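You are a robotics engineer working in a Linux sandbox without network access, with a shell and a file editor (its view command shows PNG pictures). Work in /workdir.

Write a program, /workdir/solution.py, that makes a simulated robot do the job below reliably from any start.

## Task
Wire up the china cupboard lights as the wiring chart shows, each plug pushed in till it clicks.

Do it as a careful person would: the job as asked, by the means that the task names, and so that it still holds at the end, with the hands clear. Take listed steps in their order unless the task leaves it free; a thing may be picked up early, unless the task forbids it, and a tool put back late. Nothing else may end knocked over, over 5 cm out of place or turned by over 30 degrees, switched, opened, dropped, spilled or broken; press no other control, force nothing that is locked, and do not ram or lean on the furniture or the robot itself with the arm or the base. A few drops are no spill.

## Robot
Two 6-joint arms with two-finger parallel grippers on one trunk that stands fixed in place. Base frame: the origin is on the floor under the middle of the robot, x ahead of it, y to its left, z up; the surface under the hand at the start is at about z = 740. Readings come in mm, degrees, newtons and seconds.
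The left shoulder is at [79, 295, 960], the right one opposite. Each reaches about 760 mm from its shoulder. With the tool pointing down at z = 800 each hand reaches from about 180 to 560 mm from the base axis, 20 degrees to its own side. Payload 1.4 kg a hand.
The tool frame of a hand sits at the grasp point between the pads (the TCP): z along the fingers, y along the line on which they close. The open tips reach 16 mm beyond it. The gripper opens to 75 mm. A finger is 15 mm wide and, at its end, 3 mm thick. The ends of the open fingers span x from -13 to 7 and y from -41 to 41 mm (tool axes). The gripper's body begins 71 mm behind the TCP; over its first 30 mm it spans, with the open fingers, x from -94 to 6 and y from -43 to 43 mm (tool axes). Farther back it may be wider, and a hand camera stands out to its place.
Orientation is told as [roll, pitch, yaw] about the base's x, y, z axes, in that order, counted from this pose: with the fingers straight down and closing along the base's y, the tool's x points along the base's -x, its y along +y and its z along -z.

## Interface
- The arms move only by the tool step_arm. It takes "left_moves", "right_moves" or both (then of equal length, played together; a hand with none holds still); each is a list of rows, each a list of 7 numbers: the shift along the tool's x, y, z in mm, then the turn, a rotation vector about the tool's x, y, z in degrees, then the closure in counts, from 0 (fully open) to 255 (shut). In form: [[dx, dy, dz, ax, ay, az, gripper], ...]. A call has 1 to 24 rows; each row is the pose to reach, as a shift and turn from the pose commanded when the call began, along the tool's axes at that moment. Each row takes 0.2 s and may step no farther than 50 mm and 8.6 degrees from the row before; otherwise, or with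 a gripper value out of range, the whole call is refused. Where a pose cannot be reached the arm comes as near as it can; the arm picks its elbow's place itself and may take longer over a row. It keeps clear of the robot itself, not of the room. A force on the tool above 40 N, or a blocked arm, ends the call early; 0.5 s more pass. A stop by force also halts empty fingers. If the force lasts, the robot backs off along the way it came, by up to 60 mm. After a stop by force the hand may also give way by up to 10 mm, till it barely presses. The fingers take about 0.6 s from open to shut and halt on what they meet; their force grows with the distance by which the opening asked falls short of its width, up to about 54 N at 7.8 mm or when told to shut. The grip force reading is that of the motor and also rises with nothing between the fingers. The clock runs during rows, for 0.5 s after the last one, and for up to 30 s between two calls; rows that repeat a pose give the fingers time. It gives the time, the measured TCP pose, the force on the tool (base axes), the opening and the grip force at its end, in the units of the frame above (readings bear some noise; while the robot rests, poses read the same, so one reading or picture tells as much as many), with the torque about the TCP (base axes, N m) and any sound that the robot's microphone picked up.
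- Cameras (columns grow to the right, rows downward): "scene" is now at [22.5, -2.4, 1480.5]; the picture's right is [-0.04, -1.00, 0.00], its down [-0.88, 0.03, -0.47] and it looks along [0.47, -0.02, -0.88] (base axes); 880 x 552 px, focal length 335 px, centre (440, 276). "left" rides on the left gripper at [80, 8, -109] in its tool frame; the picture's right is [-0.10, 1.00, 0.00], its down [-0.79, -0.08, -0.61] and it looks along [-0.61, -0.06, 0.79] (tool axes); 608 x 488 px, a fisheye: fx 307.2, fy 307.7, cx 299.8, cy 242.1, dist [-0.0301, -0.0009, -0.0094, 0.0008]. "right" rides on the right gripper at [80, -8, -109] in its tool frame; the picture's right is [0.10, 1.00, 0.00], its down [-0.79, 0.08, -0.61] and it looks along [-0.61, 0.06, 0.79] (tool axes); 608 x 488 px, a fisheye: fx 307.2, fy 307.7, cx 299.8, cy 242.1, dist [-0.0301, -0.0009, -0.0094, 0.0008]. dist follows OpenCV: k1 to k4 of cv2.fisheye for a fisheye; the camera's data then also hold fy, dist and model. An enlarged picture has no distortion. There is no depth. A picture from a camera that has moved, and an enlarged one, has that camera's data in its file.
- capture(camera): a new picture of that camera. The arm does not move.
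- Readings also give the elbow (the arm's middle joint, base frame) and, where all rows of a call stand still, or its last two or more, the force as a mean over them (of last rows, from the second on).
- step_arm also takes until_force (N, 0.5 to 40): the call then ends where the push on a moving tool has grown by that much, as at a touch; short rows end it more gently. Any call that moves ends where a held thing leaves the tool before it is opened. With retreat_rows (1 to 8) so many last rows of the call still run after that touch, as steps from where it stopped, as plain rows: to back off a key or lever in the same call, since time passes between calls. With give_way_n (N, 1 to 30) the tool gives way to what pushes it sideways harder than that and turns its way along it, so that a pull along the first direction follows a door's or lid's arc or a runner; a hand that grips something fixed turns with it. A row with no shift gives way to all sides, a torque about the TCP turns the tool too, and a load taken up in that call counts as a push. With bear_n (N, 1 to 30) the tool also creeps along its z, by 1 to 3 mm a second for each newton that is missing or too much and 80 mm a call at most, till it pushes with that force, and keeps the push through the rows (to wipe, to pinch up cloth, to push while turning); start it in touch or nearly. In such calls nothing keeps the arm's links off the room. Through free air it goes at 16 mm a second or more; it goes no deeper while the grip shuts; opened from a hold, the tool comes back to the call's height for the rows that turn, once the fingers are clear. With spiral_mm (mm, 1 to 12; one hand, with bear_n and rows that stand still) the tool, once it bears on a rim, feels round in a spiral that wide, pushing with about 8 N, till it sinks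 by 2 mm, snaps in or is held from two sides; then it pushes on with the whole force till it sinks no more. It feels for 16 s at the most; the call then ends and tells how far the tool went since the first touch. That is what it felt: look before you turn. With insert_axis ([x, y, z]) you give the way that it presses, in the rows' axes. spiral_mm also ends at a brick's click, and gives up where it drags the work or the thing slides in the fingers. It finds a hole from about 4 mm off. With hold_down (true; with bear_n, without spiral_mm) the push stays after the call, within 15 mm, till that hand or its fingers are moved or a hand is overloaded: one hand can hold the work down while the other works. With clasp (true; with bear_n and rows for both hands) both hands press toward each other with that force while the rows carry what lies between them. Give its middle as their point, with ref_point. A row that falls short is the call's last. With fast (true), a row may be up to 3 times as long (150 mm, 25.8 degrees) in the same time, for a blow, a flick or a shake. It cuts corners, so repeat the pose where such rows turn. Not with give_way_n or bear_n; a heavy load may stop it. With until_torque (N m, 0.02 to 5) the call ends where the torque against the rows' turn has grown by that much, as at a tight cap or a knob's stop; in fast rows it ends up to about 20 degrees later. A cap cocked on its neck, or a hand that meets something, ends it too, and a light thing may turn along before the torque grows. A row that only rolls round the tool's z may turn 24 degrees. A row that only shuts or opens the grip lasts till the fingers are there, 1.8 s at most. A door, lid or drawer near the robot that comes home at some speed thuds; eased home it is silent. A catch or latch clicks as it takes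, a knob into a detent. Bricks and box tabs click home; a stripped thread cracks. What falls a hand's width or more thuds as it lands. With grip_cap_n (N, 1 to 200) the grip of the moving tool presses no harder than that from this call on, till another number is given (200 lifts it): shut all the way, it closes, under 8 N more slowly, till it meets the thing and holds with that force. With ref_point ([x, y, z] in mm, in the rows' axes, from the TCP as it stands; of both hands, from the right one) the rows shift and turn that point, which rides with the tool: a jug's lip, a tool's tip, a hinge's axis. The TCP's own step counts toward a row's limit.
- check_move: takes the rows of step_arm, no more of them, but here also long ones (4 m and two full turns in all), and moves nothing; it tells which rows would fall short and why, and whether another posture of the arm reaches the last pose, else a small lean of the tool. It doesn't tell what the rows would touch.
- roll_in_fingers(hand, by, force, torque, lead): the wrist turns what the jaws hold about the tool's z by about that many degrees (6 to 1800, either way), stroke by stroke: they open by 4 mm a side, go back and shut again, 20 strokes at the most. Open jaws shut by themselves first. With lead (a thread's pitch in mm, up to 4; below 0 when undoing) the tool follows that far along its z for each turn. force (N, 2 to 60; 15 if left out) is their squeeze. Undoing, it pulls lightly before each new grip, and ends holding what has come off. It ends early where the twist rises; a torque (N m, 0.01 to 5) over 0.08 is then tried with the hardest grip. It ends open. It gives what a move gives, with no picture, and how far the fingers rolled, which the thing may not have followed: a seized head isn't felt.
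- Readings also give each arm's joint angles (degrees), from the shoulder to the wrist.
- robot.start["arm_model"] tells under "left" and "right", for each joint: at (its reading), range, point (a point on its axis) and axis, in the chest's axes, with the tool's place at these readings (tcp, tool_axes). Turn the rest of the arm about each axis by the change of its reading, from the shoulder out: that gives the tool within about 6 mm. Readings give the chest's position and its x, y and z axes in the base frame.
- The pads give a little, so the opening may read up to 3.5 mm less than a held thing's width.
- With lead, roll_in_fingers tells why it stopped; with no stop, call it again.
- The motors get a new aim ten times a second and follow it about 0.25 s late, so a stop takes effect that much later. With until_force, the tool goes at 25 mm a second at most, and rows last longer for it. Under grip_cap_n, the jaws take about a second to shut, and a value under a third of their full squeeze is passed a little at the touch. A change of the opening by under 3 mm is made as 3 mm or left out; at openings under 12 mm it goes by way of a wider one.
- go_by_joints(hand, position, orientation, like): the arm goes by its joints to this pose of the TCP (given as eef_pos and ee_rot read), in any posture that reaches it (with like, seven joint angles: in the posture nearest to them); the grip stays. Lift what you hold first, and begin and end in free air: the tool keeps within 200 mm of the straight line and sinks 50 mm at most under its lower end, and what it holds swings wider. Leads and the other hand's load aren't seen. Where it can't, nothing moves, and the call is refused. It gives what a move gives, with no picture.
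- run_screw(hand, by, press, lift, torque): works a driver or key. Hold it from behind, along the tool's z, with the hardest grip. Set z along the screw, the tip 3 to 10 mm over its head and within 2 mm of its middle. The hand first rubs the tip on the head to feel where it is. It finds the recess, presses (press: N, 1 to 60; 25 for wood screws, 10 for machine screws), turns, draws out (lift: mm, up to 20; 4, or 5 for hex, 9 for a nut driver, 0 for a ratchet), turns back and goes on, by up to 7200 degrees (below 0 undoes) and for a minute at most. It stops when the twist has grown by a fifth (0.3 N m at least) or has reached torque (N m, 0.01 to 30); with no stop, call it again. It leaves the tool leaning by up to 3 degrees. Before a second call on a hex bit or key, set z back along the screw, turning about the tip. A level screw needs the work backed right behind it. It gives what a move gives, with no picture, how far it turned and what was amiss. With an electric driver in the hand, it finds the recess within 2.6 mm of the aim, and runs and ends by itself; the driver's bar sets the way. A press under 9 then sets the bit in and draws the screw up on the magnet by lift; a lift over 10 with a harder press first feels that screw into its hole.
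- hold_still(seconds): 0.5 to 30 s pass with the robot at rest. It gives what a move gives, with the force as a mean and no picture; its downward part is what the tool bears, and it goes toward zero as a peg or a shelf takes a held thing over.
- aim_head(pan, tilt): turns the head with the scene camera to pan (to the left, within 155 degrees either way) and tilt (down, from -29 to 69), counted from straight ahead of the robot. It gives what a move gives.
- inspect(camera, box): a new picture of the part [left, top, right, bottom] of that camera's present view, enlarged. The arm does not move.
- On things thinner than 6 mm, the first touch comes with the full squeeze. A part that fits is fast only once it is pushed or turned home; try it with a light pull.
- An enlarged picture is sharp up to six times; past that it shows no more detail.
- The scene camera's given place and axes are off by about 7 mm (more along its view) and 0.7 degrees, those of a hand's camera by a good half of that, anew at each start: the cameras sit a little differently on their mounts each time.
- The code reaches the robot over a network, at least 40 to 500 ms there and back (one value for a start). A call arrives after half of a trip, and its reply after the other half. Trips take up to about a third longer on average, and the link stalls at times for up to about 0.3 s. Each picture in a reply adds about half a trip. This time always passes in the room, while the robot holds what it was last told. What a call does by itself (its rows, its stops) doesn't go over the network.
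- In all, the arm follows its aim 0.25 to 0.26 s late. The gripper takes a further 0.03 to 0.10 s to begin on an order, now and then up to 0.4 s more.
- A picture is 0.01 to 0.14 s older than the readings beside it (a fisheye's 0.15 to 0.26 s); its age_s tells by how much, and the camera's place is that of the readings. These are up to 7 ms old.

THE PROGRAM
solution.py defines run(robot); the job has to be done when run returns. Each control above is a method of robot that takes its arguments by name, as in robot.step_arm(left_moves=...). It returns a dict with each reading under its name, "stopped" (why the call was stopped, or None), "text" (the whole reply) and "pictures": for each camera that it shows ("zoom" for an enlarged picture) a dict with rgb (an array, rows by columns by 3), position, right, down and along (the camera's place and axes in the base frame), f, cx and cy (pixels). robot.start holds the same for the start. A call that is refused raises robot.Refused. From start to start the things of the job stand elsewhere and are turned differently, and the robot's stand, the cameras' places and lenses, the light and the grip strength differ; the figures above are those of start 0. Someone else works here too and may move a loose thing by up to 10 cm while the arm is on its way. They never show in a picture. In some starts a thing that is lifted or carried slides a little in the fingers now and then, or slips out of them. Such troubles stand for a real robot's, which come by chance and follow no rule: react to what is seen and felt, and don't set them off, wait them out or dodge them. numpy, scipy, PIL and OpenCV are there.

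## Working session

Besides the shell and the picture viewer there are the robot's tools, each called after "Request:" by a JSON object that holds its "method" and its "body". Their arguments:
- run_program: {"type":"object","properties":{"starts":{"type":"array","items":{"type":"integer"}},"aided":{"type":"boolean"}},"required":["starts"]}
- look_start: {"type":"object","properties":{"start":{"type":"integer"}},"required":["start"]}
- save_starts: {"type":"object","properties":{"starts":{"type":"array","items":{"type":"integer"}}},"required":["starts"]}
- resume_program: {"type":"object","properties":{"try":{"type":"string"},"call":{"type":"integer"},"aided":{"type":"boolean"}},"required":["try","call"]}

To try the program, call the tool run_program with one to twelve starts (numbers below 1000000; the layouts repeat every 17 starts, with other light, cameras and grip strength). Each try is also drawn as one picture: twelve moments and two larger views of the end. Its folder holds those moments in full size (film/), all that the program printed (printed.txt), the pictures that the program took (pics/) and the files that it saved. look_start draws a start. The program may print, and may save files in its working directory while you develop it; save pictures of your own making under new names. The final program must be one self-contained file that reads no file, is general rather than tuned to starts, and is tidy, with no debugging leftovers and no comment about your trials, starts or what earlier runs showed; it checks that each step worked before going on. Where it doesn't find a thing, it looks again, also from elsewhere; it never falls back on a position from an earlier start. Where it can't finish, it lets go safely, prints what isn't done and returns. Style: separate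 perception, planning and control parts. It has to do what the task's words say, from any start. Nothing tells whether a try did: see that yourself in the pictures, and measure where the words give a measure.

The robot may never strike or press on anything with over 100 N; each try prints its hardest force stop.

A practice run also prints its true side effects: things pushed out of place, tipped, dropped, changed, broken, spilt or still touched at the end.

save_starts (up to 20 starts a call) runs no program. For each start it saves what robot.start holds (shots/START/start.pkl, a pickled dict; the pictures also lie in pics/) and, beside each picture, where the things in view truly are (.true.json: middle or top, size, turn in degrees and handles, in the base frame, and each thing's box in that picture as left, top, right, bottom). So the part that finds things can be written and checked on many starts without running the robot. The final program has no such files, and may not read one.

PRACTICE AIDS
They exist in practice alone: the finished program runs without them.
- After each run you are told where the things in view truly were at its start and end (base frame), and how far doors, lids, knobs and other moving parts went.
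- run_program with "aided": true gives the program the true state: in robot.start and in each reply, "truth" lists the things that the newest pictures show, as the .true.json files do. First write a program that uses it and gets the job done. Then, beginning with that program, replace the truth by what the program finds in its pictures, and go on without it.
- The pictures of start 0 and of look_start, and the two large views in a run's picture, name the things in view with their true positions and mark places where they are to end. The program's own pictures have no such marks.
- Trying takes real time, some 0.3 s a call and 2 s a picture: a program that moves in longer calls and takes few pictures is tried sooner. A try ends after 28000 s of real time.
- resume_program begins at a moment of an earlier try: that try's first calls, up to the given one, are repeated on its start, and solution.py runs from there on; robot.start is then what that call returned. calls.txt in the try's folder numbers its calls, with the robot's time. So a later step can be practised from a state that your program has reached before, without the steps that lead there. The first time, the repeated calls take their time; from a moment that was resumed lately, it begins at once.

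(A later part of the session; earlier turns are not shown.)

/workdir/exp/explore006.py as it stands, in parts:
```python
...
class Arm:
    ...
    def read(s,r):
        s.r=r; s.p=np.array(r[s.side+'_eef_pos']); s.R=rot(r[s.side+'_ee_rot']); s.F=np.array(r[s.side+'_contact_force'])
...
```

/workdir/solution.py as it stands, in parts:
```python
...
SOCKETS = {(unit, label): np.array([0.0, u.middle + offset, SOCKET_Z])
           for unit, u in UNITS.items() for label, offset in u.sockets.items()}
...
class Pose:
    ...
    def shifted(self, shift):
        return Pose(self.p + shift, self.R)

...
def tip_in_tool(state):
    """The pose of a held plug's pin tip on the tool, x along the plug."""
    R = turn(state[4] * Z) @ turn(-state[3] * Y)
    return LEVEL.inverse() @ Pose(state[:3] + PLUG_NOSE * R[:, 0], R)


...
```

```bash
cd /workdir && sed -n 1380,1891p solution.py
```

```text
                self.camera = found[0]
                return pictures
            self.turn_elsewhere()
        raise Setback("the row of units is not seen")

    def find_row(self):
        row = self.look(())[0].stated_pose @ self.camera.inverse()
        self.row = Pose([*row.p[:2], (row.p[2] + 2 * ROW_SEARCH[2]) / 3], turn(yaw_of(row.R[:, 0]) * Z))
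        return self.row

    def survey(self, filled, earlier):
        return Survey(TopView(self.look(filled), self.camera, SURVEY_LOW, SURVEY_HIGH), filled, earlier)


# ======================================================================================
# Control: one arm and its camera
# ======================================================================================

HAND_ZOOM = 100
PARK = np.array([230.0, 490.0, 980.0])  # beside the table and out of the head camera's view, in the base frame
JOINT_MARGINS = np.array([5.0, 5, 25, 6, 8, 6])


def closure(opening):
    return int(np.clip(round(255 * (1 - opening / FULL_OPENING)), 0, 255))


def between(a, b, share):
    return Pose(a.p + share * (b.p - a.p), turn(share * turn_vector(b.R @ a.R.T)) @ a.R)


class Arm:
    """Moves a hand to true poses in the row frame, by keeping track of how far its readings are off."""

    def __init__(self, robot, side):
        self.robot, self.side, self.sign = robot, side, 1 if side == "left" else -1
        start = robot.start
        chest = Pose(start["chest position"], np.array(start["chest axes"]).T)
        self.kinematics = Kinematics(start["arm_model"][side], chest)
        self.calibration, self.snapped = None, False
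        self._read(start)
        self.commanded, self.closure = self.reading, closure(self.opening)
        self.lens = Picture(start["pictures"][side])
        self.mount = self.reading.inverse() @ self.lens.stated_pose

    def _read(self, reply):
        self.stopped = reply.get("stopped")
        self.reading = Pose(reply[self.side + "_eef_pos"], tool_rotation(*reply[self.side + "_ee_rot"]))
        self.force = np.array(reply[self.side + "_contact_force"], float)
        self.opening = reply[self.side + "_gripper_width"]
        self.snapped = self.snapped or any(word in str(reply.get("heard")) for word in ("snap", "click"))
        self.angles = np.array(reply[self.side + "_joint angles"], float)[self.kinematics.moving]

    def set_row(self, row):
        self.calibration = Calibration(self.kinematics, row)

    @property
    def pose(self):
        """Where the tool truly is."""
        return self.calibration.true_pose(self.reading, self.angles)

    @property
    def camera(self):
        return self.pose @ self.mount

    def in_base(self, direction):
        return self.calibration.frame(self.calibration.state).R.T @ direction

    def posture(self, pose):
        """The joint angles for a true pose; None if it is out of reach."""
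        angles = self.kinematics.solve(self.calibration.in_base(pose), margin=JOINT_MARGINS)
        return None if angles is None or meets_robot(self.calibration.as_read(pose, angles)) else angles

    def reaches(self, pose):
        return self.posture(pose) is not None

    def as_read(self, pose):
        angles = self.kinematics.solve(self.calibration.in_base(pose), margin=0.0)
        return self.calibration.as_read(pose, self.angles if angles is None else angles - self.calibration.state[:6])

    def glide(self, targets, step, rest=0):
        """Move the command through these poses along straight lines, by at most step mm a row; False if stopped."""
        poses = [self.commanded]
        for target in targets:
            origin = poses[-1]
            count = int(np.ceil(max(np.linalg.norm(target.p - origin.p) / step, 1e-3,
                                    np.linalg.norm(turn_vector(target.R @ origin.R.T)) / 7.5)))
            poses += [between(origin, target, k / count) for k in range(1, count + 1)]
        poses = poses[1:] + poses[-1:] * rest
        for first in range(0, len(poses), 24):
            batch = poses[first:first + 24]
            steps = [self.commanded.inverse() @ pose for pose in batch]
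            rows = [[*step.p.tolist(), *turn_vector(step.R).tolist(), self.closure] for step in steps]
            self._read(self.robot.step_arm(**{self.side + "_moves": rows}))
            self.commanded = self.reading if self.stopped else batch[-1]
            if self.stopped:
                return False
        return True

    def move(self, *targets, step=25.0, rest=0):
        """Go through true poses in free air; False if the hand was stopped or fell short."""
        if np.linalg.norm(targets[-1].p - self.pose.p) > 100:
            self.calibration.play = np.zeros(6)
        arrived = self.glide([self.as_read(target) for target in targets], step, rest)
        lag = pose_error(self.commanded, self.reading)
        if np.linalg.norm(lag[:3]) > 14 or np.linalg.norm(lag[3:]) > 5:
            self.commanded, arrived = self.reading, False
        return arrived

    def nudge(self, target, step=3.0):
        """Change the command by what the tool still lacks of a near pose, which leaves the joints' lag out of it."""
        lacking = pose_error(self.calibration.as_read(target, self.angles), self.reading)
        self.glide([Pose(self.commanded.p + lacking[:3], turn(lacking[3:]) @ self.commanded.R)], step, rest=1)

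    def lean(self, anchor, point, forces, twists=None):
        """From the command that just holds the tool still, push a point of it along x with each force in turn."""
        way = self.in_base(X)
        poses = [anchor.turned(twist * way, anchor(point)) for twist in twists or [0] * len(forces)]
        return self.glide([self.kinematics.leaning(pose, force * way, point, self.angles)
                           for pose, force in zip(poses, forces)], 45.0)

    def park(self):
        self.glide([Pose(PARK * [1, self.sign, 1], FINGERS_DOWN)], 45.0)

    def grip(self, opening, rest=4):
        self.closure = closure(opening)
        self.glide([], 1.0, rest)

    def photograph(self, spot=None, size=HAND_ZOOM):
        """The camera's whole view, or an enlarged part of it round a spot given in tool axes."""
        if spot is None:
            return Picture(self.robot.capture(camera=self.side)["pictures"][self.side])
        middle = np.clip(self.lens.pixels(self.mount.inverse()(spot)), size / 2, self.lens.size - size / 2)
        corner = np.round(middle - size / 2).astype(int)
        reply = self.robot.inspect(camera=self.side, box=[*corner.tolist(), *(corner + size).tolist()])
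        return Picture(reply["pictures"]["zoom"])

    def mask(self, picture):
        return hand_mask(picture, self.mount, self.opening + 1.5)

    def locate(self, pictures, taken, doubt=12):
        """Correct the tool's pose by the row's landmarks in these pictures; False if they are not seen."""
        found = locate_camera(pictures, self.camera, self.pose.p, [doubt] * 3 + [4] * 3, (28 + doubt, 23 + doubt),
                              [self.mask(picture) for picture in pictures], taken)
        if found:
            self.calibration.learn(self.reading, self.angles, found[0] @ self.mount.inverse(), found[1])
        return found is not None


# ======================================================================================
# Control: taking, carrying and plugging in
# ======================================================================================

CARRY_HEIGHTS = (85.0, 115.0)
CARRY_X = -75.0
HELD_WIDTHS, CORD_WIDTHS = (10.0, 12.8), (0.9, 4.0)
GOOD_HOLD = np.array([[4.8, -2, -13.3, -6, -3.5], [11.2, 2, -2.0, 8, 3.5]])
HELD_PLUG = LEVEL.inverse()(USUAL_HOLD[:3])
LEAST_SUPPORT = 0.6
SEEN_AHEAD = 3.6  # how far ahead of its true place the hand's top view shows a plug
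WIGGLE = (3, 5, 3, -3, -5, -3, 0)  # twisting a plug while it is pushed eases the friction


class Hand:
    """What one arm does with plugs."""

    def __init__(self, arm, filled):
        self.arm, self.filled, self.calibrated = arm, filled, False
        self.colour, self.state = None, USUAL_HOLD

    def calibrate(self):
        """Find the camera's true place on the tool, with the open fingertips in front of the plain table."""
        arm, pictures = self.arm, []
        arm.closure = 0
        for y in (260, 200, 140, 80, 20):
            above = Pose([-190, arm.calibration.row.inverse()(arm.sign * y * Y)[1], 110], tool_rotation(0, -15, 0))
            arm.move(above, step=45)
            pictures.append(arm.photograph(10 * Z, 260))
            finds = [find_fingertips(some, arm.mount, arm.opening) for some in (pictures[:-1], pictures) if some]
            if len(pictures) > 2 and all(finds) and np.linalg.norm(finds[0].p - finds[1].p) < 1:
                break
        arm.mount = finds[-1] or arm.mount
        self.calibrated = arm.locate([arm.photograph()], self.filled, 25) and finds[-1] is not None

    def travel(self, target, step):
        """Rise, cross at the lowest height that clears everything, and come down to a pose."""
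        arm, start = self.arm, self.arm.pose
        for height in CARRY_HEIGHTS:
            ends = [Pose([min(pose.p[0], CARRY_X), pose.p[1], max(pose.p[2], height)], pose.R)
                    for pose in (start, target)]
            if all(clearance(between(*ends, share), 30, self.filled) > 12 for share in np.linspace(0, 1, 15)):
                break
        crossed = arm.move(*ends, step=step) or (np.linalg.norm(arm.force) < 12 and arm.move(ends[1], step=step))
        if not (crossed and arm.move(target, step=12, rest=1)):
            raise Setback("the hand did not get there")

    def find_plug(self, expected):
        """Look for a loose plug with the hand's camera, near where it is expected."""
        arm = self.arm
        picture = arm.photograph()
        reach = 16 if arm.locate([picture], self.filled) else 28
        middle = np.round(expected.middle[:2]).astype(int)
        view = TopView([picture], arm.camera, middle - 80, middle + 80, [arm.mask(picture)])
        near = [plug for plug in view.plugs(expected.colour) if abs(wrap(plug.yaw - expected.yaw)) < 20
                and np.linalg.norm(plug.middle - expected.middle) < reach]
        if not near:
            raise Setback(f"the {expected.colour} plug is not where it was")
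        plug = max(near, key=lambda plug: plug.score)
        return Plug(plug.colour, plug.middle - SEEN_AHEAD * heading(plug.yaw), plug.yaw), view

    def touch_down(self, pose):
        """Sink to a pose that has the fingertips on the table, barely pressing."""
        arm = self.arm
        if not arm.move(pose.shifted(10 * Z), step=10):
            raise Setback("something is in the way of the fingers")
        arm.nudge(pose.shifted(-0.5 * Z), step=4)
        if arm.pose.p[2] > pose.p[2] + 0.7:
            arm.nudge(pose.shifted(-0.5 * Z))

    def sight_plug(self, picture):
        """Measure how the plug sits between the fingers."""
        fit = PlugOutline(picture, LEVEL @ self.arm.mount, self.colour).fit(USUAL_HOLD, self.state)
        if fit.support < LEAST_SUPPORT:
            raise Setback("the plug is not clearly seen between the fingers")
        self.state = fit.state

    def take(self, plug, grip):
        """Close the fingers on a loose plug; one that sits badly in them is taken again where it is seen to lie."""
        arm = self.arm
        if not self.calibrated:
            self.calibrate()
        arm.closure = closure(34)
        self.travel(grasp_pose(plug.middle, plug.yaw, grip).shifted(HOVER * Z), step=45)
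        plug, view = self.find_plug(plug)
        opening, _ = choose_opening(view, plug, grip)
        for attempt in range(3):
            arm.grip(opening, rest=0 if attempt == 0 else 3)
            self.touch_down(grasp_pose(plug.middle, plug.yaw, grip))
            arm.grip(0, rest=5)
            self.colour, self.state = plug.colour, USUAL_HOLD
            if not HELD_WIDTHS[0] < arm.opening < HELD_WIDTHS[1]:
                raise Setback(f"the fingers closed to {arm.opening} mm, which is not one plug")
            self.sight_plug(arm.photograph(HELD_PLUG))
            if np.all(self.state > GOOD_HOLD[0]) and np.all(self.state < GOOD_HOLD[1]):
                return
            tip = arm.pose @ tip_in_tool(self.state)
            plug = Plug(plug.colour, tip(-PLUG_NOSE * X), yaw_of(tip.R[:, 0]))
            grip = Grip(np.clip(WORK_PITCH - np.degrees(np.arcsin(tip.R[2, 0])), -44, -22), 0, 0)

    def sight_tip(self, socket):
        """Measure the held plug and the row; gives the pose of the pin's tip, from the socket."""
        arm = self.arm
        if arm.opening < HELD_WIDTHS[0] - 2:
            raise Setback("the plug has slipped out")
        pictures = [arm.photograph(), arm.photograph(HELD_PLUG)]
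        if not arm.locate(pictures, self.filled):
            raise Setback("the labels round the socket are not seen")
        self.sight_plug(pictures[1])
        tip = (arm.pose @ tip_in_tool(self.state)).shifted(-SOCKETS[socket])
        return tip

    def sight_line(self, roll):
        """The way from the camera to the held pin's tip, for each mm along the plug."""
        tip = tip_in_tool(self.state)
        ray = turn(roll * X) @ tip.R.T @ (tip.p - self.arm.mount.p)
        return ray / ray[0]

    def approach_pose(self, socket, gap, roll):
        """The pin comes in along the camera's line of sight, so that it meets the socket whatever its true distance."""
        return plugging_pose(socket, self.state, 0, roll).shifted(-gap * self.sight_line(roll))

    def line_up(self, socket, roll):
        """Bring the pin's tip close to the socket; gives the gap that is left and by how much it would miss."""
        for steps_left in range(6, -1, -1):
            tip = self.sight_tip(socket)
            if clearance(plugging_pose(socket, self.state, -PIN_LENGTH, roll), 12, self.filled) < 0.5:
                raise Setback("the plug sits badly in the fingers")
            gap, miss = -tip.p[0], tip.p - tip.p[0] * self.sight_line(roll)
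            slant = np.degrees(np.linalg.norm(tip.R[1:, 0]))
            if not steps_left or (gap < 7.5 and np.linalg.norm(miss) < 1.2 and slant < 2):
                return gap, miss
            least_gap = max(3.0, min(gap - 1, 3 + np.linalg.norm(miss)))
            self.arm.nudge(self.approach_pose(socket, np.clip(gap / 2.6, least_gap, 8), roll))

    def has_entered(self, socket):
        """Whether the line of sight to the pin's tip runs into the socket."""
        tip = self.sight_tip(socket).p
        ray = unit(tip + SOCKETS[socket] - self.arm.camera.p)
        nearest = tip - ray * np.clip(tip[1:] @ ray[1:] / (ray[1:] @ ray[1:]), -2, 2)
        return np.linalg.norm(nearest[1:]) < 1.3 and nearest[0] > -3

    def plug_in(self, socket):
        arm = self.arm
        roll = choose_roll(arm, socket, self.state, self.filled)
        if roll is None:
            raise Setback("the plug sits badly in the fingers")
        self.travel(self.approach_pose(socket, 18, roll), step=20)
        for attempt in range(3):
            if attempt:
                arm.move(self.approach_pose(socket, 34, roll), self.approach_pose(socket, 18, roll), step=8, rest=1)
            gap, miss = self.line_up(socket, roll)
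            pin, arm.snapped = tip_in_tool(self.state).p, False
            anchor = arm.commanded.shifted(arm.in_base((gap + 3.5) * self.sight_line(roll) - 0.6 * miss))
            arm.glide([anchor], 2.0)
            arm.lean(anchor, pin, [1, 2, 3, 4, 5, 5])
            if arm.snapped or self.has_entered(socket):
                self.press(anchor, pin, 5, push_limit(arm, socket, self.state, roll))
                stronger = roll if arm.snapped else strongest_roll(arm, socket, self.state, roll, self.filled)
                if stronger != roll:
                    anchor = self.roll_in_socket(socket, anchor, roll, stronger)
                    self.press(anchor, pin, 9, push_limit(arm, socket, self.state, stronger) + 2)
            if arm.snapped:
                return
            self.draw_out(anchor, pin)
        raise Setback("the plug did not click in")

    def press(self, anchor, pin, force, most):
        """Push harder step by step, up to the click or the limit.  After a click, push the plug home and ease off."""
        arm = self.arm
        while not arm.snapped and force < most - 0.5:
            step = min(2 if force > 8 else 4, most + 0.5 - force)
            force += step
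            if not arm.lean(anchor, pin, force - step * np.array([0.6, 0.3, 0, 0, 0, 0, 0]), WIGGLE):
                force = 2
                break
        if arm.snapped:
            home = anchor.shifted(arm.in_base((PIN_LENGTH - 3.5) * X))
            force = np.clip(force, 12, most - 3)
            if arm.stopped:
                arm.lean(home, pin, np.linspace(2, force, 7))
            arm.lean(home, pin, [force] * len(WIGGLE), WIGGLE)
            arm.lean(home, pin, np.linspace(0 if arm.stopped else force - 2, 0, 7))
        else:
            arm.lean(anchor, pin, np.linspace(force, 8, 5))

    def roll_in_socket(self, socket, anchor, roll, new_roll):
        """Roll the hand about the entered pin, keeping a light push on it; gives the command that holds it there."""
        arm, pin = self.arm, tip_in_tool(self.state).p
        poses = [arm.as_read(plugging_pose(socket, self.state, -3, angle)) for angle in np.linspace(roll, new_roll, 13)]
        sag = pose_error(anchor, poses[0])
        anchors = [Pose(pose.p + sag[:3], turn(sag[3:]) @ pose.R) for pose in poses]
        arm.glide([arm.kinematics.leaning(pose, 8 * arm.in_base(X), pin, arm.angles) for pose in anchors], 45.0)
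        return anchors[-1]

    def draw_out(self, anchor, pin):
        """Pull straight back, harder step by step, until the pin is out of the socket."""
        arm = self.arm
        back = anchor.shifted(arm.in_base(-12 * X))
        arm.glide([back], 4.0)
        for force in range(2, 16, 2):
            if arm.pose(pin)[0] < -4:
                break
            arm.lean(back, pin, [-force])
        arm.glide([back], 10.0, rest=1)

    def feel_table(self, pose):
        """Sink toward a pose until the fingertips stop on the table."""
        arm = self.arm
        if not arm.move(pose.shifted(9 * Z), step=12):
            raise Setback("something is in the way of the fingers")
        for _ in range(5):
            height = arm.pose.p[2]
            if not arm.glide([arm.commanded.shifted(-4 * Z)], 4.0) or height - arm.pose.p[2] < 1.6:
                break

    def lift(self, lift):
        """Take a lead by the middle of its cord, carry it hanging and lay it down."""
        arm, grasp = self.arm, lift.rising[0]
        if not self.calibrated:
            self.calibrate()
        arm.closure = closure(CORD_OPENING + 12)
        self.travel(grasp.shifted(HOVER * Z), step=45)
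        picture = arm.photograph()
        arm.locate([picture], self.filled)
        corner = np.round(grasp.p[:2]).astype(int)
        view = TopView([picture], arm.camera, corner - 180, corner + 180, [arm.mask(picture)])
        shift = match_cord(view, lift.lead, grasp.p, 16)
        if shift is None:
            raise Setback(f"the {lift.lead.colour} lead is not where it was")
        arm.closure = closure(CORD_OPENING)
        self.feel_table(grasp.shifted(shift))
        arm.grip(0, rest=5)
        if not CORD_WIDTHS[0] < arm.opening < CORD_WIDTHS[1]:
            raise Setback(f"the fingers closed to {arm.opening} mm, which is not one cord")
        for path, step in ((lift.rising[1:], 10), (lift.crossing, 22), (lift.laying, 10)):
            arm.move(*path, step=step, rest=3)
            if arm.opening < 0.2:
                raise Setback("the cord has slipped out")

    def survey(self, earlier):
        """Look the table over from above, with the hand's camera."""
        arm = self.arm
        arm.closure = 0
        base_y = arm.calibration.row.inverse()(np.zeros(3))[1]
        arm.move(Pose([-160, base_y + 150 * arm.sign, 220], tool_rotation(0, -5, 0)), step=45, rest=1)
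        picture = arm.photograph()
        arm.locate([picture], self.filled)
        view = TopView([picture], arm.camera, SURVEY_LOW, SURVEY_HIGH, [arm.mask(picture)])
        arm.park()
        return Survey(view, self.filled, earlier)

    def let_go(self):
        """Open a little, rise clear and park."""
        arm = self.arm
        if arm.closure == closure(0):
            arm.grip(max(21, arm.opening + 9.5))
        self.colour, pose = None, arm.pose
        up = unit(np.cross(X, pose.R[:, 1])) if pose.p[2] > 30 and pose.R[1, 1] > 0.5 else Z
        clear = pose.shifted(28 * up - 6 * X)
        arm.move(clear, step=10)
        arm.move(Pose([min(clear.p[0] - 10, -50), clear.p[1], max(clear.p[2], 130)], pose.R), step=20)
        arm.park()

    def give_up(self):
        """After a setback: put what is held on the table, straight below, and leave."""
        arm = self.arm
        if self.colour and arm.opening > 3 and arm.pose.p[2] > TIP_DROP + 8:
            pose = arm.pose
            level = tool_rotation(0, WORK_PITCH, yaw_of(-pose.R[:, 0]))
            below = Pose([min(pose.p[0], CARRY_X - 20), pose.p[1], TIP_DROP], level)
            arm.move(Pose([*below.p[:2], pose.p[2]], pose.R), Pose([*below.p[:2], pose.p[2]], below.R), step=10)
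            try:
                self.touch_down(below)
            except Setback:
                pass
        self.let_go()


# ======================================================================================
# Control: the job
# ======================================================================================

MOST_MOVES, MOST_LOOKS = 70, 6


class Job:
    """Looks, makes one move, and looks again, until every socket has its plug."""

    def __init__(self, robot):
        self.robot, self.filled, self.failed_lifts, self.survey = robot, {}, [], None
        self.arms = [Arm(robot, side) for side in ("left", "right")]
        self.hands = {arm: Hand(arm, self.filled) for arm in self.arms}
        self.head = self.planner = self.layout = None

    def prepare(self):
        for arm in self.arms:
            arm.park()
        self.head = Head(self.robot)
        row = self.head.find_row()
        for arm, hand in self.hands.items():
            arm.set_row(row)
            hand.calibrate()
            arm.park()
        self.planner, self.layout = Planner(self.arms, self.failed_lifts), Layout(self.arms, self.failed_lifts)

    def look(self, attempt):
        """Survey the table: with the head as it stands, then with the head turned, then from either hand."""
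        if attempt in (2, 3):
            self.survey = self.hands[self.arms[attempt - 2]].survey(self.survey)
        else:
            if attempt:
                self.head.turn_elsewhere()
            self.survey = self.head.survey(self.filled, self.survey)
        for socket in set(self.filled) - set(self.survey.filled):
            print("The plug has come out of", *socket)
            del self.filled[socket]

    def next_move(self):
        """The next lift or move of a plug; None when the job is done or no look shows anything to do."""
        for attempt in range(MOST_LOOKS):
            self.look(attempt)
            if len(self.filled) == len(SOCKETS):
                break
            begun = any(len(lead.sockets) == 1 for lead in self.survey.leads)
            move = (None if begun else self.layout.next_lift(self.survey)) or self.planner.next_move(self.survey)
            if move:
                return move
        return None

    def make(self, move):
        hand = self.hands[move.arm]
        if isinstance(move, Lift):
            hand.lift(move)
        else:
            hand.take(move.plug, move.grip)
            hand.plug_in(move.socket)
            self.filled[move.socket] = move.plug.colour
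        hand.let_go()

    def work(self):
        self.prepare()
        for move in itertools.islice(iter(self.next_move, None), MOST_MOVES):
            try:
                self.make(move)
            except (Setback, self.robot.Refused) as setback:
                print("Setback:", setback)
                if isinstance(move, Lift):
                    self.failed_lifts.append(move)
                self.hands[move.arm].give_up()

    def report(self):
        empty = [" ".join(socket) for socket in SOCKETS if socket not in self.filled]
        print("Not done: no plug has clicked into " + ", ".join(empty) if empty else "All ten plugs have clicked in.")


def run(robot):
    job = Job(robot)
    try:
        job.work()
    except (Setback, robot.Refused) as setback:
        print("Stopped:", setback)
    job.report()
```

```bash
cd /workdir && grep -n -B3 -A3 "tip = (arm.pose @ tip_in_tool(self.state)).shifted" parts/*.py; cat build.sh
```

```text
parts/n_skill.py-114-        if not arm.locate(pictures, self.filled):
parts/n_skill.py-115-            raise Setback("the labels round the socket are not seen")
parts/n_skill.py-116-        self.sight_plug(pictures[1])
parts/n_skill.py:117:        tip = (arm.pose @ tip_in_tool(self.state)).shifted(-SOCKETS[socket])
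parts/n_skill.py-118-        print("  tip", tip.p, np.degrees(tip.R[1:, 0]), arm.surprise)  # DBG
parts/n_skill.py-119-        return tip
parts/n_skill.py-120-
#!/bin/bash
cd /workdir && python build.py "$@"
```

View /workdir/start0/pics/000_scene.png

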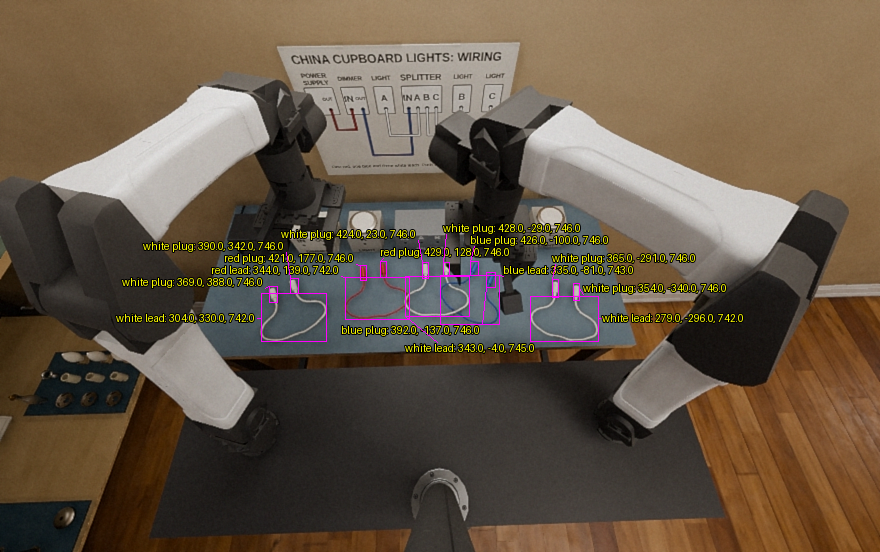

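```bash
cd /workdir && python - <<'E'
p='parts/n_skill.py'
s=open(p).read()
old='''        tip = (arm.pose @ tip_in_tool(self.state)).shifted(-SOCKETS[socket])
        print("  tip", tip.p, np.degrees(tip.R[1:, 0]), arm.surprise)  # DBG
        return tip
'''
new='''        return (arm.pose @ tip_in_tool(self.state)).shifted(-SOCKETS[socket])
'''
assert s.count(old)==1
open(p,'w').write(s.replace(old,new))
E
./build.sh && python -c "import solution; print('ok')" && grep -nE "open\(|DBG|truth|pickle|imwrite" solution.py; md5sum solution.py; cp solution.py tmp/final_candidate_1.py; python -c "print([ (s, s%17) for s in range(51000,51012)])"
```

```text
1890 lines
1843 54 print("The plug has come out of", *socket)
1874 42 print("Setback:", setback)
1881 118 print("Not done: no plug has clicked into " + ", ".join(empty) if empty else "All ten plugs have clicked in.")
1889 34 print("Stopped:", setback)
used once: ['__call__', '__matmul__', 'run']
ok
b1850a202bd9a3cc4ec08e60daec4313  solution.py
[(51000, 0), (51001, 1), (51002, 2), (51003, 3), (51004, 4), (51005, 5), (51006, 6), (51007, 7), (51008, 8), (51009, 9), (51010, 10), (51011, 11)]
```

Request:
{"method": "run_program", "body": {"starts": [51006,51007,51008,51009,51010,51011,51012,51013,51014,51015,51016], "aided": false}}

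```text
start 51006: the program ran to its end; ended at 944 s after 503 calls; force stops 0; side effects: none; picture: runs/033_start51006/film.png
truly, at the start (base frame, mm): red lead middle [333.0, 167.0, 744.0]; red plug middle [421.0, 158.0, 746.0], turned -112.0 degrees; red plug middle [398.0, 113.0, 746.0], turned -112.0 degrees; blue lead middle [336.0, -185.0, 744.0]; blue plug middle [420.0, -210.0, 746.0], turned -123.0 degrees; blue plug middle [393.0, -251.0, 746.0], turned -126.0 degrees; white lead middle [343.0, 262.0, 743.0]; white plug middle [413.0, 314.0, 746.0], turned -72.0 degrees; white plug middle [429.0, 267.0, 746.0], turned -71.0 degrees; white lead middle [336.0, -128.0, 743.0]; white plug middle [411.0, -79.0, 746.0], turned -73.0 degrees; white plug middle [419.0, -127.0, 747.0], turned -72.0 degrees; white lead middle [355.0, -471.0, 742.0]; white plug middle [432.0, -432.0, 746.0], turned -80.0 degrees; white plug middle [441.0, -481.0, 746.0], turned -80.0 degrees
truly, at the end (base frame, mm): red lead middle [387.0, 265.0, 761.0]; red plug middle [471.0, 310.0, 780.0], turned -90.0 degrees; red plug middle [471.0, 220.0, 780.0], turned -90.0 degrees; blue lead middle [388.0, 71.0, 757.0]; blue plug middle [471.0, 170.0, 779.0], turned -89.0 degrees; blue plug middle [471.0, -30.0, 780.0], turned -91.0 degrees; white lead middle [387.0, -1.0, 758.0]; white plug middle [471.0, -70.0, 780.0], turned 90.0 degrees; white plug middle [471.0, 70.0, 780.0], turned 90.0 degrees; white lead middle [387.0, -185.0, 759.0]; white plug middle [471.0, -110.0, 780.0], turned -89.0 degrees; white plug middle [471.0, -260.0, 780.0], turned -90.0 degrees; white lead middle [394.0, -270.0, 758.0]; white plug middle [471.0, -150.0, 779.0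], turned -90.0 degrees; white plug middle [471.0, -390.0, 780.0], turned -91.0 degrees
All ten plugs have clicked in.

start 51007: the program ran to its end; ended at 970 s after 629 calls; force stops 0; side effects: none; picture: runs/033_start51007/film.png
truly, at the start (base frame, mm): red lead middle [289.0, 46.0, 742.0]; red plug middle [355.0, 101.0, 746.0], turned -67.0 degrees; red plug middle [375.0, 55.0, 746.0], turned -67.0 degrees; blue lead middle [318.0, -183.0, 743.0]; blue plug middle [397.0, -147.0, 747.0], turned -84.0 degrees; blue plug middle [403.0, -197.0, 747.0], turned -82.0 degrees; white lead middle [309.0, 273.0, 742.0]; white plug middle [385.0, 315.0, 746.0], turned -78.0 degrees; white plug middle [395.0, 266.0, 746.0], turned -78.0 degrees; white lead middle [404.0, -160.0, 742.0]; white plug middle [484.0, -126.0, 746.0], turned -84.0 degrees; white plug middle [489.0, -176.0, 746.0], turned -84.0 degrees; white lead middle [347.0, -356.0, 742.0]; white plug middle [432.0, -369.0, 746.0], turned -115.0 degrees; white plug middle [411.0, -414.0, 746.0], turned -115.0 degrees
truly, at the end (base frame, mm): red lead middle [437.0, 265.0, 762.0]; red plug middle [521.0, 310.0, 780.0], turned -90.0 degrees; red plug middle [521.0, 220.0, 780.0], turned -90.0 degrees; blue lead middle [439.0, 70.0, 764.0]; blue plug middle [521.0, -30.0, 781.0], turned 89.0 degrees; blue plug middle [521.0, 170.0, 780.0], turned 91.0 degrees; white lead middle [436.0, 1.0, 758.0]; white plug middle [521.0, 70.0, 780.0], turned -89.0 degrees; white plug middle [521.0, -70.0, 780.0], turned -91.0 degrees; white lead middle [437.0, -185.0, 756.0]; white plug middle [521.0, -110.0, 780.0], turned -89.0 degrees; white plug middle [521.0, -260.0, 779.0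], turned -90.0 degrees; white lead middle [445.0, -270.0, 759.0]; white plug middle [521.0, -150.0, 780.0], turned -90.0 degrees; white plug middle [521.0, -390.0, 780.0], turned -90.0 degrees
All ten plugs have clicked in.

start 51008: the program ran to its end; ended at 725 s after 498 calls; force stops 0; side effects: none; picture: runs/033_start51008/film.png
truly, at the start (base frame, mm): red lead middle [239.0, 87.0, 742.0]; red plug middle [319.0, 119.0, 746.0], turned -85.0 degrees; red plug middle [324.0, 70.0, 746.0], turned -85.0 degrees; blue lead middle [314.0, -246.0, 745.0]; blue plug middle [401.0, -232.0, 746.0], turned -97.0 degrees; blue plug middle [393.0, -283.0, 747.0], turned -101.0 degrees; white lead middle [342.0, 187.0, 742.0]; white plug middle [405.0, 246.0, 746.0], turned -64.0 degrees; white plug middle [427.0, 201.0, 746.0], turned -64.0 degrees; white lead middle [336.0, -122.0, 743.0]; white plug middle [424.0, -112.0, 746.0], turned -102.0 degrees; white plug middle [412.0, -169.0, 746.0], turned -105.0 degrees; white lead middle [322.0, -356.0, 742.0]; white plug middle [407.0, -341.0, 746.0], turned -97.0 degrees; white plug middle [401.0, -391.0, 746.0], turned -97.0 degrees
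truly, at the end (base frame, mm): red lead middle [387.0, 267.0, 761.0]; red plug middle [471.0, 310.0, 780.0], turned -90.0 degrees; red plug middle [471.0, 220.0, 780.0], turned -89.0 degrees; blue lead middle [389.0, 72.0, 757.0]; blue plug middle [471.0, 170.0, 780.0], turned -89.0 degrees; blue plug middle [471.0, -30.0, 780.0], turned -90.0 degrees; white lead middle [388.0, 1.0, 754.0]; white plug middle [471.0, 70.0, 780.0], turned -90.0 degrees; white plug middle [471.0, -70.0, 779.0], turned -90.0 degrees; white lead middle [387.0, -184.0, 758.0]; white plug middle [471.0, -110.0, 780.0], turned -90.0 degrees; white plug middle [471.0, -260.0, 780.0], turned -90.0 degrees; white lead middle [395.0, -270.0, 760.0]; white plug middle [471.0, -150.0, 780.0], turned -90.0 degrees; white plug middle [471.0, -390.0, 780.0], turned -90.0 degrees
All ten plugs have clicked in.

start 51009: the program ran to its end; ended at 985 s after 532 calls; force stops 0; side effects: none; picture: runs/033_start51009/film.png
truly, at the start (base frame, mm): red lead middle [352.0, 93.0, 742.0]; red plug middle [433.0, 122.0, 746.0], turned -87.0 degrees; red plug middle [436.0, 72.0, 746.0], turned -87.0 degrees; blue lead middle [415.0, -103.0, 747.0]; blue plug middle [501.0, -121.0, 746.0], turned -119.0 degrees; blue plug middle [472.0, -172.0, 746.0], turned -121.0 degrees; white lead middle [320.0, 293.0, 742.0]; white plug middle [393.0, 340.0, 746.0], turned -74.0 degrees; white plug middle [407.0, 292.0, 746.0], turned -74.0 degrees; white lead middle [401.0, -73.0, 742.0]; white plug middle [463.0, -21.0, 746.0], turned -68.0 degrees; white plug middle [491.0, -59.0, 746.0], turned -66.0 degrees; white lead middle [341.0, -362.0, 742.0]; white plug middle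 [424.0, -338.0, 746.0], turned -91.0 degrees; white plug middle [423.0, -388.0, 746.0], turned -91.0 degrees
truly, at the end (base frame, mm): red lead middle [437.0, 265.0, 761.0]; red plug middle [521.0, 310.0, 780.0], turned -90.0 degrees; red plug middle [521.0, 220.0, 780.0], turned -90.0 degrees; blue lead middle [439.0, 72.0, 759.0]; blue plug middle [521.0, 170.0, 780.0], turned -90.0 degrees; blue plug middle [521.0, -30.0, 780.0], turned -90.0 degrees; white lead middle [438.0, 0.0, 757.0]; white plug middle [521.0, -70.0, 779.0], turned 89.0 degrees; white plug middle [521.0, 70.0, 780.0], turned 91.0 degrees; white lead middle [437.0, -184.0, 758.0]; white plug middle [521.0, -110.0, 780.0], turned -90.0 degrees; white plug middle [521.0, -260.0, 780.0], turned -90.0 degrees; white lead middle [445.0, -270.0, 760.0]; white plug middle [521.0, -150.0, 780.0], turned -90.0 degrees; white plug middle [521.0, -390.0, 780.0], turned -90.0 degrees
All ten plugs have clicked in.

start 51010: the program ran to its end; ended at 1060 s after 632 calls; force stops 0; side effects: none; picture: runs/033_start51010/film.png
truly, at the start (base frame, mm): red lead middle [318.0, 109.0, 742.0]; red plug middle [394.0, 149.0, 746.0], turned -79.0 degrees; red plug middle [404.0, 100.0, 746.0], turned -79.0 degrees; blue lead middle [390.0, -189.0, 742.0]; blue plug middle [457.0, -134.0, 746.0], turned -67.0 degrees; blue plug middle [476.0, -180.0, 746.0], turned -67.0 degrees; white lead middle [377.0, 376.0, 742.0]; white plug middle [462.0, 360.0, 746.0], turned -117.0 degrees; white plug middle [439.0, 316.0, 746.0], turned -117.0 degrees; white lead middle [390.0, -11.0, 742.0]; white plug middle [473.0, 9.0, 746.0], turned -93.0 degrees; white plug middle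 [471.0, -41.0, 746.0], turned -93.0 degrees; white lead middle [379.0, -365.0, 742.0]; white plug middle [462.0, -389.0, 746.0], turned -123.0 degrees; white plug middle [435.0, -430.0, 746.0], turned -123.0 degrees
truly, at the end (base frame, mm): red lead middle [436.0, 265.0, 764.0]; red plug middle [521.0, 310.0, 780.0], turned -90.0 degrees; red plug middle [521.0, 220.0, 780.0], turned -90.0 degrees; blue lead middle [440.0, 70.0, 760.0]; blue plug middle [521.0, -30.0, 780.0], turned 89.0 degrees; blue plug middle [521.0, 170.0, 780.0], turned 91.0 degrees; white lead middle [437.0, -2.0, 758.0]; white plug middle [521.0, -70.0, 780.0], turned 90.0 degrees; white plug middle [521.0, 70.0, 780.0], turned 91.0 degrees; white lead middle [436.0, -186.0, 759.0]; white plug middle [520.0, -111.0, 779.0], turned -88.0 degrees; white plug middle [520.0, -260.0, 779.0], turned -92.0 degrees; white lead middle [442.0, -270.0, 766.0]; white plug middle [521.0, -150.0, 780.0], turned -90.0 degrees; white plug middle [521.0, -390.0, 780.0], turned -90.0 degrees
All ten plugs have clicked in.

start 51011: the program ran to its end; ended at 773 s after 501 calls; force stops 0; side effects: none; picture: runs/033_start51011/film.png
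truly, at the start (base frame, mm): red lead middle [322.0, 86.0, 742.0]; red plug middle [408.0, 84.0, 746.0], turned -108.0 degrees; red plug middle [393.0, 37.0, 746.0], turned -108.0 degrees; blue lead middle [392.0, -164.0, 742.0]; blue plug middle [475.0, -186.0, 746.0], turned -121.0 degrees; blue plug middle [450.0, -228.0, 746.0], turned -121.0 degrees; white lead middle [297.0, 253.0, 742.0]; white plug middle [383.0, 250.0, 746.0], turned -109.0 degrees; white plug middle [367.0, 203.0, 746.0], turned -109.0 degrees; white lead middle [386.0, -43.0, 743.0]; white plug middle [471.0, -20.0, 746.0], turned -94.0 degrees; white plug middle [468.0, -69.0, 746.0], turned -94.0 degrees; white lead middle [338.0, -462.0, 742.0]; white plug middle [414.0, -422.0, 746.0], turned -79.0 degrees; white plug middle [424.0, -471.0, 746.0], turned -79.0 degrees
truly, at the end (base frame, mm): red lead middle [437.0, 215.0, 757.0]; red plug middle [521.0, 260.0, 780.0], turned -90.0 degrees; red plug middle [520.0, 170.0, 779.0], turned -90.0 degrees; blue lead middle [439.0, 21.0, 758.0]; blue plug middle [521.0, 120.0, 780.0], turned -90.0 degrees; blue plug middle [521.0, -80.0, 780.0], turned -90.0 degrees; white lead middle [437.0, -50.0, 756.0]; white plug middle [521.0, 20.0, 780.0], turned -90.0 degrees; white plug middle [521.0, -120.0, 780.0], turned -90.0 degrees; white lead middle [437.0, -238.0, 756.0]; white plug middle [521.0, -160.0, 780.0], turned -90.0 degrees; white plug middle [521.0, -310.0, 780.0], turned -90.0 degrees; white lead middle [445.0, -320.0, 759.0]; white plug middle [521.0, -200.0, 780.0], turned -90.0 degrees; white plug middle [521.0, -440.0, 780.0], turned -90.0 degrees
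All ten plugs have clicked in.

start 51012: the program ran to its end; ended at 1042 s after 625 calls; force stops 0; side effects: none; picture: runs/033_start51012/film.png
truly, at the start (base frame, mm): red lead middle [407.0, 206.0, 745.0]; red plug middle [488.0, 176.0, 746.0], turned -129.0 degrees; red plug middle [456.0, 138.0, 746.0], turned -129.0 degrees; blue lead middle [404.0, -241.0, 744.0]; blue plug middle [493.0, -242.0, 747.0], turned -111.0 degrees; blue plug middle [469.0, -287.0, 746.0], turned -103.0 degrees; white lead middle [355.0, 344.0, 742.0]; white plug middle [438.0, 319.0, 746.0], turned -124.0 degrees; white plug middle [410.0, 278.0, 746.0], turned -124.0 degrees; white lead middle [398.0, -163.0, 744.0]; white plug middle [444.0, -106.0, 746.0], turned -62.0 degrees; white plug middle [492.0, -131.0, 746.0], turned -57.0 degrees; white lead middle [345.0, -325.0, 743.0]; white plug middle [433.0, -347.0, 746.0], turned -120.0 degrees; white plug middle [400.0, -390.0, 746.0], turned -122.0 degrees
truly, at the end (base frame, mm): red lead middle [437.0, 262.0, 763.0]; red plug middle [521.0, 310.0, 780.0], turned -90.0 degrees; red plug middle [521.0, 220.0, 780.0], turned -90.0 degrees; blue lead middle [438.0, 71.0, 759.0]; blue plug middle [521.0, 170.0, 780.0], turned -89.0 degrees; blue plug middle [521.0, -30.0, 780.0], turned -90.0 degrees; white lead middle [437.0, 0.0, 758.0]; white plug middle [521.0, -70.0, 780.0], turned 90.0 degrees; white plug middle [521.0, 70.0, 780.0], turned 90.0 degrees; white lead middle [437.0, -184.0, 758.0]; white plug middle [521.0, -110.0, 780.0], turned -90.0 degrees; white plug middle [521.0, -260.0, 780.0], turned -90.0 degrees; white lead middle [445.0, -270.0, 759.0]; white plug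 middle [521.0, -150.0, 780.0], turned -90.0 degrees; white plug middle [521.0, -390.0, 780.0], turned -90.0 degrees
All ten plugs have clicked in.

start 51013: the program ran to its end; ended at 763 s after 506 calls; force stops 0; side effects: none; picture: runs/033_start51013/film.png
truly, at the start (base frame, mm): red lead middle [328.0, 117.0, 742.0]; red plug middle [410.0, 87.0, 746.0], turned -124.0 degrees; red plug middle [385.0, 66.0, 746.0], turned -117.0 degrees; blue lead middle [324.0, -277.0, 744.0]; blue plug middle [384.0, -215.0, 746.0], turned -60.0 degrees; blue plug middle [409.0, -257.0, 747.0], turned -62.0 degrees; white lead middle [283.0, 244.0, 742.0]; white plug middle [387.0, 260.0, 746.0], turned -94.0 degrees; white plug middle [342.0, 209.0, 746.0], turned -95.0 degrees; white lead middle [321.0, -90.0, 742.0]; white plug middle [406.0, -105.0, 746.0], turned -117.0 degrees; white plug middle [384.0, -150.0, 746.0], turned -117.0 degrees; white lead middle [348.0, -323.0, 742.0]; white plug middle [434.0, -333.0, 746.0], turned -113.0 degrees; white plug middle [414.0, -379.0, 746.0], turned -113.0 degrees
truly, at the end (base frame, mm): red lead middle [387.0, 215.0, 761.0]; red plug middle [471.0, 260.0, 780.0], turned -89.0 degrees; red plug middle [471.0, 170.0, 780.0], turned -90.0 degrees; blue lead middle [390.0, 21.0, 758.0]; blue plug middle [470.0, -80.0, 779.0], turned 89.0 degrees; blue plug middle [471.0, 120.0, 779.0], turned 91.0 degrees; white lead middle [388.0, -51.0, 757.0]; white plug middle [471.0, -120.0, 780.0], turned 89.0 degrees; white plug middle [471.0, 20.0, 779.0], turned 91.0 degrees; white lead middle [395.0, -320.0, 761.0]; white plug middle [471.0, -440.0, 779.0], turned 89.0 degrees; white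 plug middle [471.0, -200.0, 780.0], turned 90.0 degrees; white lead middle [386.0, -235.0, 758.0]; white plug middle [471.0, -160.0, 780.0], turned -89.0 degrees; white plug middle [471.0, -310.0, 779.0], turned -90.0 degrees
All ten plugs have clicked in.

start 51014: the program ran to its end; ended at 924 s after 499 calls; force stops 0; side effects: none; picture: runs/033_start51014/film.png
truly, at the start (base frame, mm): red lead middle [355.0, 28.0, 742.0]; red plug middle [435.0, 60.0, 746.0], turned -85.0 degrees; red plug middle [439.0, 10.0, 746.0], turned -85.0 degrees; blue lead middle [377.0, -246.0, 742.0]; blue plug middle [461.0, -264.0, 746.0], turned -120.0 degrees; blue plug middle [437.0, -308.0, 746.0], turned -117.0 degrees; white lead middle [377.0, 260.0, 742.0]; white plug middle [461.0, 242.0, 746.0], turned -119.0 degrees; white plug middle [437.0, 198.0, 746.0], turned -119.0 degrees; white lead middle [377.0, -200.0, 744.0]; white plug middle [466.0, -167.0, 746.0], turned -85.0 degrees; white plug middle [452.0, -218.0, 747.0], turned -82.0 degrees; white lead middle [331.0, -484.0, 742.0]; white plug middle [416.0, -473.0, 746.0], turned -99.0 degrees; white plug middle [408.0, -522.0, 746.0], turned -99.0 degrees
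truly, at the end (base frame, mm): red lead middle [437.0, 166.0, 760.0]; red plug middle [521.0, 210.0, 780.0], turned -90.0 degrees; red plug middle [521.0, 120.0, 780.0], turned -90.0 degrees; blue lead middle [439.0, -29.0, 758.0]; blue plug middle [521.0, 70.0, 780.0], turned -90.0 degrees; blue plug middle [521.0, -130.0, 780.0], turned -90.0 degrees; white lead middle [437.0, -102.0, 757.0]; white plug middle [520.0, -170.0, 779.0], turned 90.0 degrees; white plug middle [521.0, -30.0, 780.0], turned 90.0 degrees; white lead middle [436.0, -284.0, 759.0]; white plug middle [521.0, -210.0, 780.0], turned -89.0 degrees; white plug middle [521.0, -360.0, 780.0], turned -90.0 degrees; white lead middle [444.0, -370.0, 761.0]; white plug middle [521.0, -250.0, 780.0], turned -90.0 degrees; white plug middle [521.0, -490.0, 780.0], turned -91.0 degrees
All ten plugs have clicked in.

start 51015: the program ran to its end; ended at 758 s after 508 calls; force stops 0; side effects: none; picture: runs/033_start51015/film.png
truly, at the start (base frame, mm): red lead middle [297.0, 4.0, 742.0]; red plug middle [383.0, -1.0, 746.0], turned -110.0 degrees; red plug middle [366.0, -48.0, 746.0], turned -110.0 degrees; blue lead middle [338.0, -329.0, 744.0]; blue plug middle [441.0, -345.0, 746.0], turned -110.0 degrees; blue plug middle [388.0, -378.0, 746.0], turned -110.0 degrees; white lead middle [331.0, 232.0, 742.0]; white plug middle [416.0, 248.0, 746.0], turned -96.0 degrees; white plug middle [410.0, 198.0, 746.0], turned -96.0 degrees; white lead middle [336.0, -230.0, 742.0]; white plug middle [406.0, -179.0, 746.0], turned -71.0 degrees; white plug middle [422.0, -226.0, 746.0], turned -71.0 degrees; white lead middle [349.0, -559.0, 742.0]; white plug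 middle [431.0, -530.0, 746.0], turned -87.0 degrees; white plug middle [433.0, -580.0, 746.0], turned -87.0 degrees
truly, at the end (base frame, mm): red lead middle [386.0, 165.0, 762.0]; red plug middle [471.0, 210.0, 780.0], turned -90.0 degrees; red plug middle [471.0, 120.0, 780.0], turned -90.0 degrees; blue lead middle [389.0, -29.0, 757.0]; blue plug middle [471.0, 70.0, 780.0], turned -89.0 degrees; blue plug middle [471.0, -130.0, 780.0], turned -90.0 degrees; white lead middle [387.0, -100.0, 755.0]; white plug middle [470.0, -30.0, 779.0], turned -89.0 degrees; white plug middle [471.0, -170.0, 780.0], turned -90.0 degrees; white lead middle [387.0, -284.0, 756.0]; white plug middle [471.0, -210.0, 780.0], turned -90.0 degrees; white plug middle [471.0, -360.0, 779.0], turned -91.0 degrees; white lead middle [394.0, -370.0, 760.0]; white plug middle [471.0, -250.0, 780.0], turned -90.0 degrees; white plug middle [470.0, -490.0, 779.0], turned -92.0 degrees
All ten plugs have clicked in.

start 51016: the program ran to its end; ended at 763 s after 489 calls; force stops 0; side effects: none; picture: runs/033_start51016/film.png
truly, at the start (base frame, mm): red lead middle [346.0, 107.0, 742.0]; red plug middle [402.0, 172.0, 746.0], turned -57.0 degrees; red plug middle [429.0, 132.0, 746.0], turned -59.0 degrees; blue lead middle [287.0, -165.0, 742.0]; blue plug middle [373.0, -174.0, 746.0], turned -113.0 degrees; blue plug middle [354.0, -220.0, 746.0], turned -113.0 degrees; white lead middle [349.0, 328.0, 742.0]; white plug middle [421.0, 377.0, 746.0], turned -73.0 degrees; white plug middle [435.0, 329.0, 746.0], turned -73.0 degrees; white lead middle [320.0, -6.0, 744.0]; white plug middle [410.0, 9.0, 746.0], turned -94.0 degrees; white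 plug middle [397.0, -52.0, 746.0], turned -106.0 degrees; white lead middle [310.0, -327.0, 742.0]; white plug middle [395.0, -339.0, 746.0], turned -115.0 degrees; white plug middle [374.0, -384.0, 746.0], turned -115.0 degrees
truly, at the end (base frame, mm): red lead middle [387.0, 265.0, 762.0]; red plug middle [471.0, 310.0, 780.0], turned -90.0 degrees; red plug middle [471.0, 220.0, 780.0], turned -90.0 degrees; blue lead middle [389.0, 72.0, 757.0]; blue plug middle [471.0, 170.0, 780.0], turned -89.0 degrees; blue plug middle [471.0, -30.0, 780.0], turned -90.0 degrees; white lead middle [388.0, -1.0, 757.0]; white plug middle [471.0, -70.0, 780.0], turned 90.0 degrees; white plug middle [471.0, 70.0, 780.0], turned 90.0 degrees; white lead middle [387.0, -186.0, 758.0]; white plug middle [471.0, -260.0, 780.0], turned 90.0 degrees; white plug middle [470.0, -110.0, 779.0], turned 90.0 degrees; white lead middle [394.0, -270.0, 759.0]; white plug middle [471.0, -150.0, 780.0], turned -90.0 degrees; white plug middle [471.0, -390.0, 780.0], turned -90.0 degrees
All ten plugs have clicked in.
```

View /workdir/runs/033_start51010/film.png

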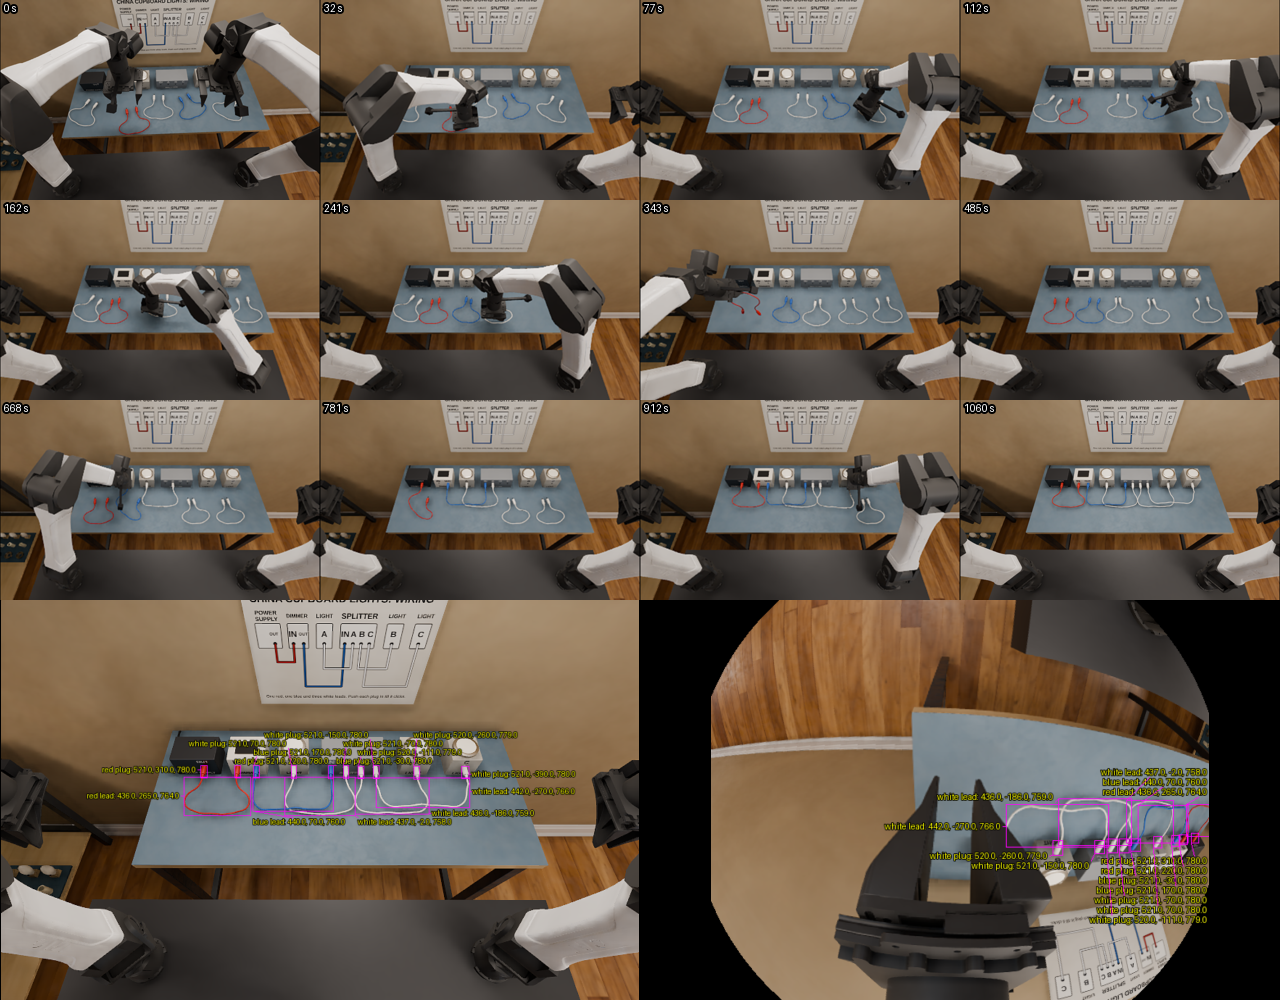

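```bash
cd /workdir && for d in runs/033_start*; do echo "$d: $(cat $d/printed.txt | tr '\n' '|')  clicks: $(grep -ciE 'snap|click' $d/calls.txt)"; done; ls runs/033_start51010 runs/033_start51010/film; df -h /workdir | tail -1
```

```text
runs/033_start51006: All ten plugs have clicked in.|  clicks: 0
runs/033_start51007: All ten plugs have clicked in.|  clicks: 0
runs/033_start51008: All ten plugs have clicked in.|  clicks: 0
runs/033_start51009: All ten plugs have clicked in.|  clicks: 0
runs/033_start51010: All ten plugs have clicked in.|  clicks: 0
runs/033_start51011: All ten plugs have clicked in.|  clicks: 0
runs/033_start51012: All ten plugs have clicked in.|  clicks: 0
runs/033_start51013: All ten plugs have clicked in.|  clicks: 0
runs/033_start51014: All ten plugs have clicked in.|  clicks: 0
runs/033_start51015: All ten plugs have clicked in.|  clicks: 0
runs/033_start51016: All ten plugs have clicked in.|  clicks: 0
runs/033_start51010:
calls.txt
film
film.png
pics
printed.txt
solution.py

runs/033_start51010/film:
00_0s.png
01_32s.png
02_77s.png
03_112s.png
04_162s.png
05_241s.png
06_343s.png
07_485s.png
08_668s.png
09_781s.png
10_912s.png
11_1060s.png
/dev/vda        252G   13G   69G  16% /
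```

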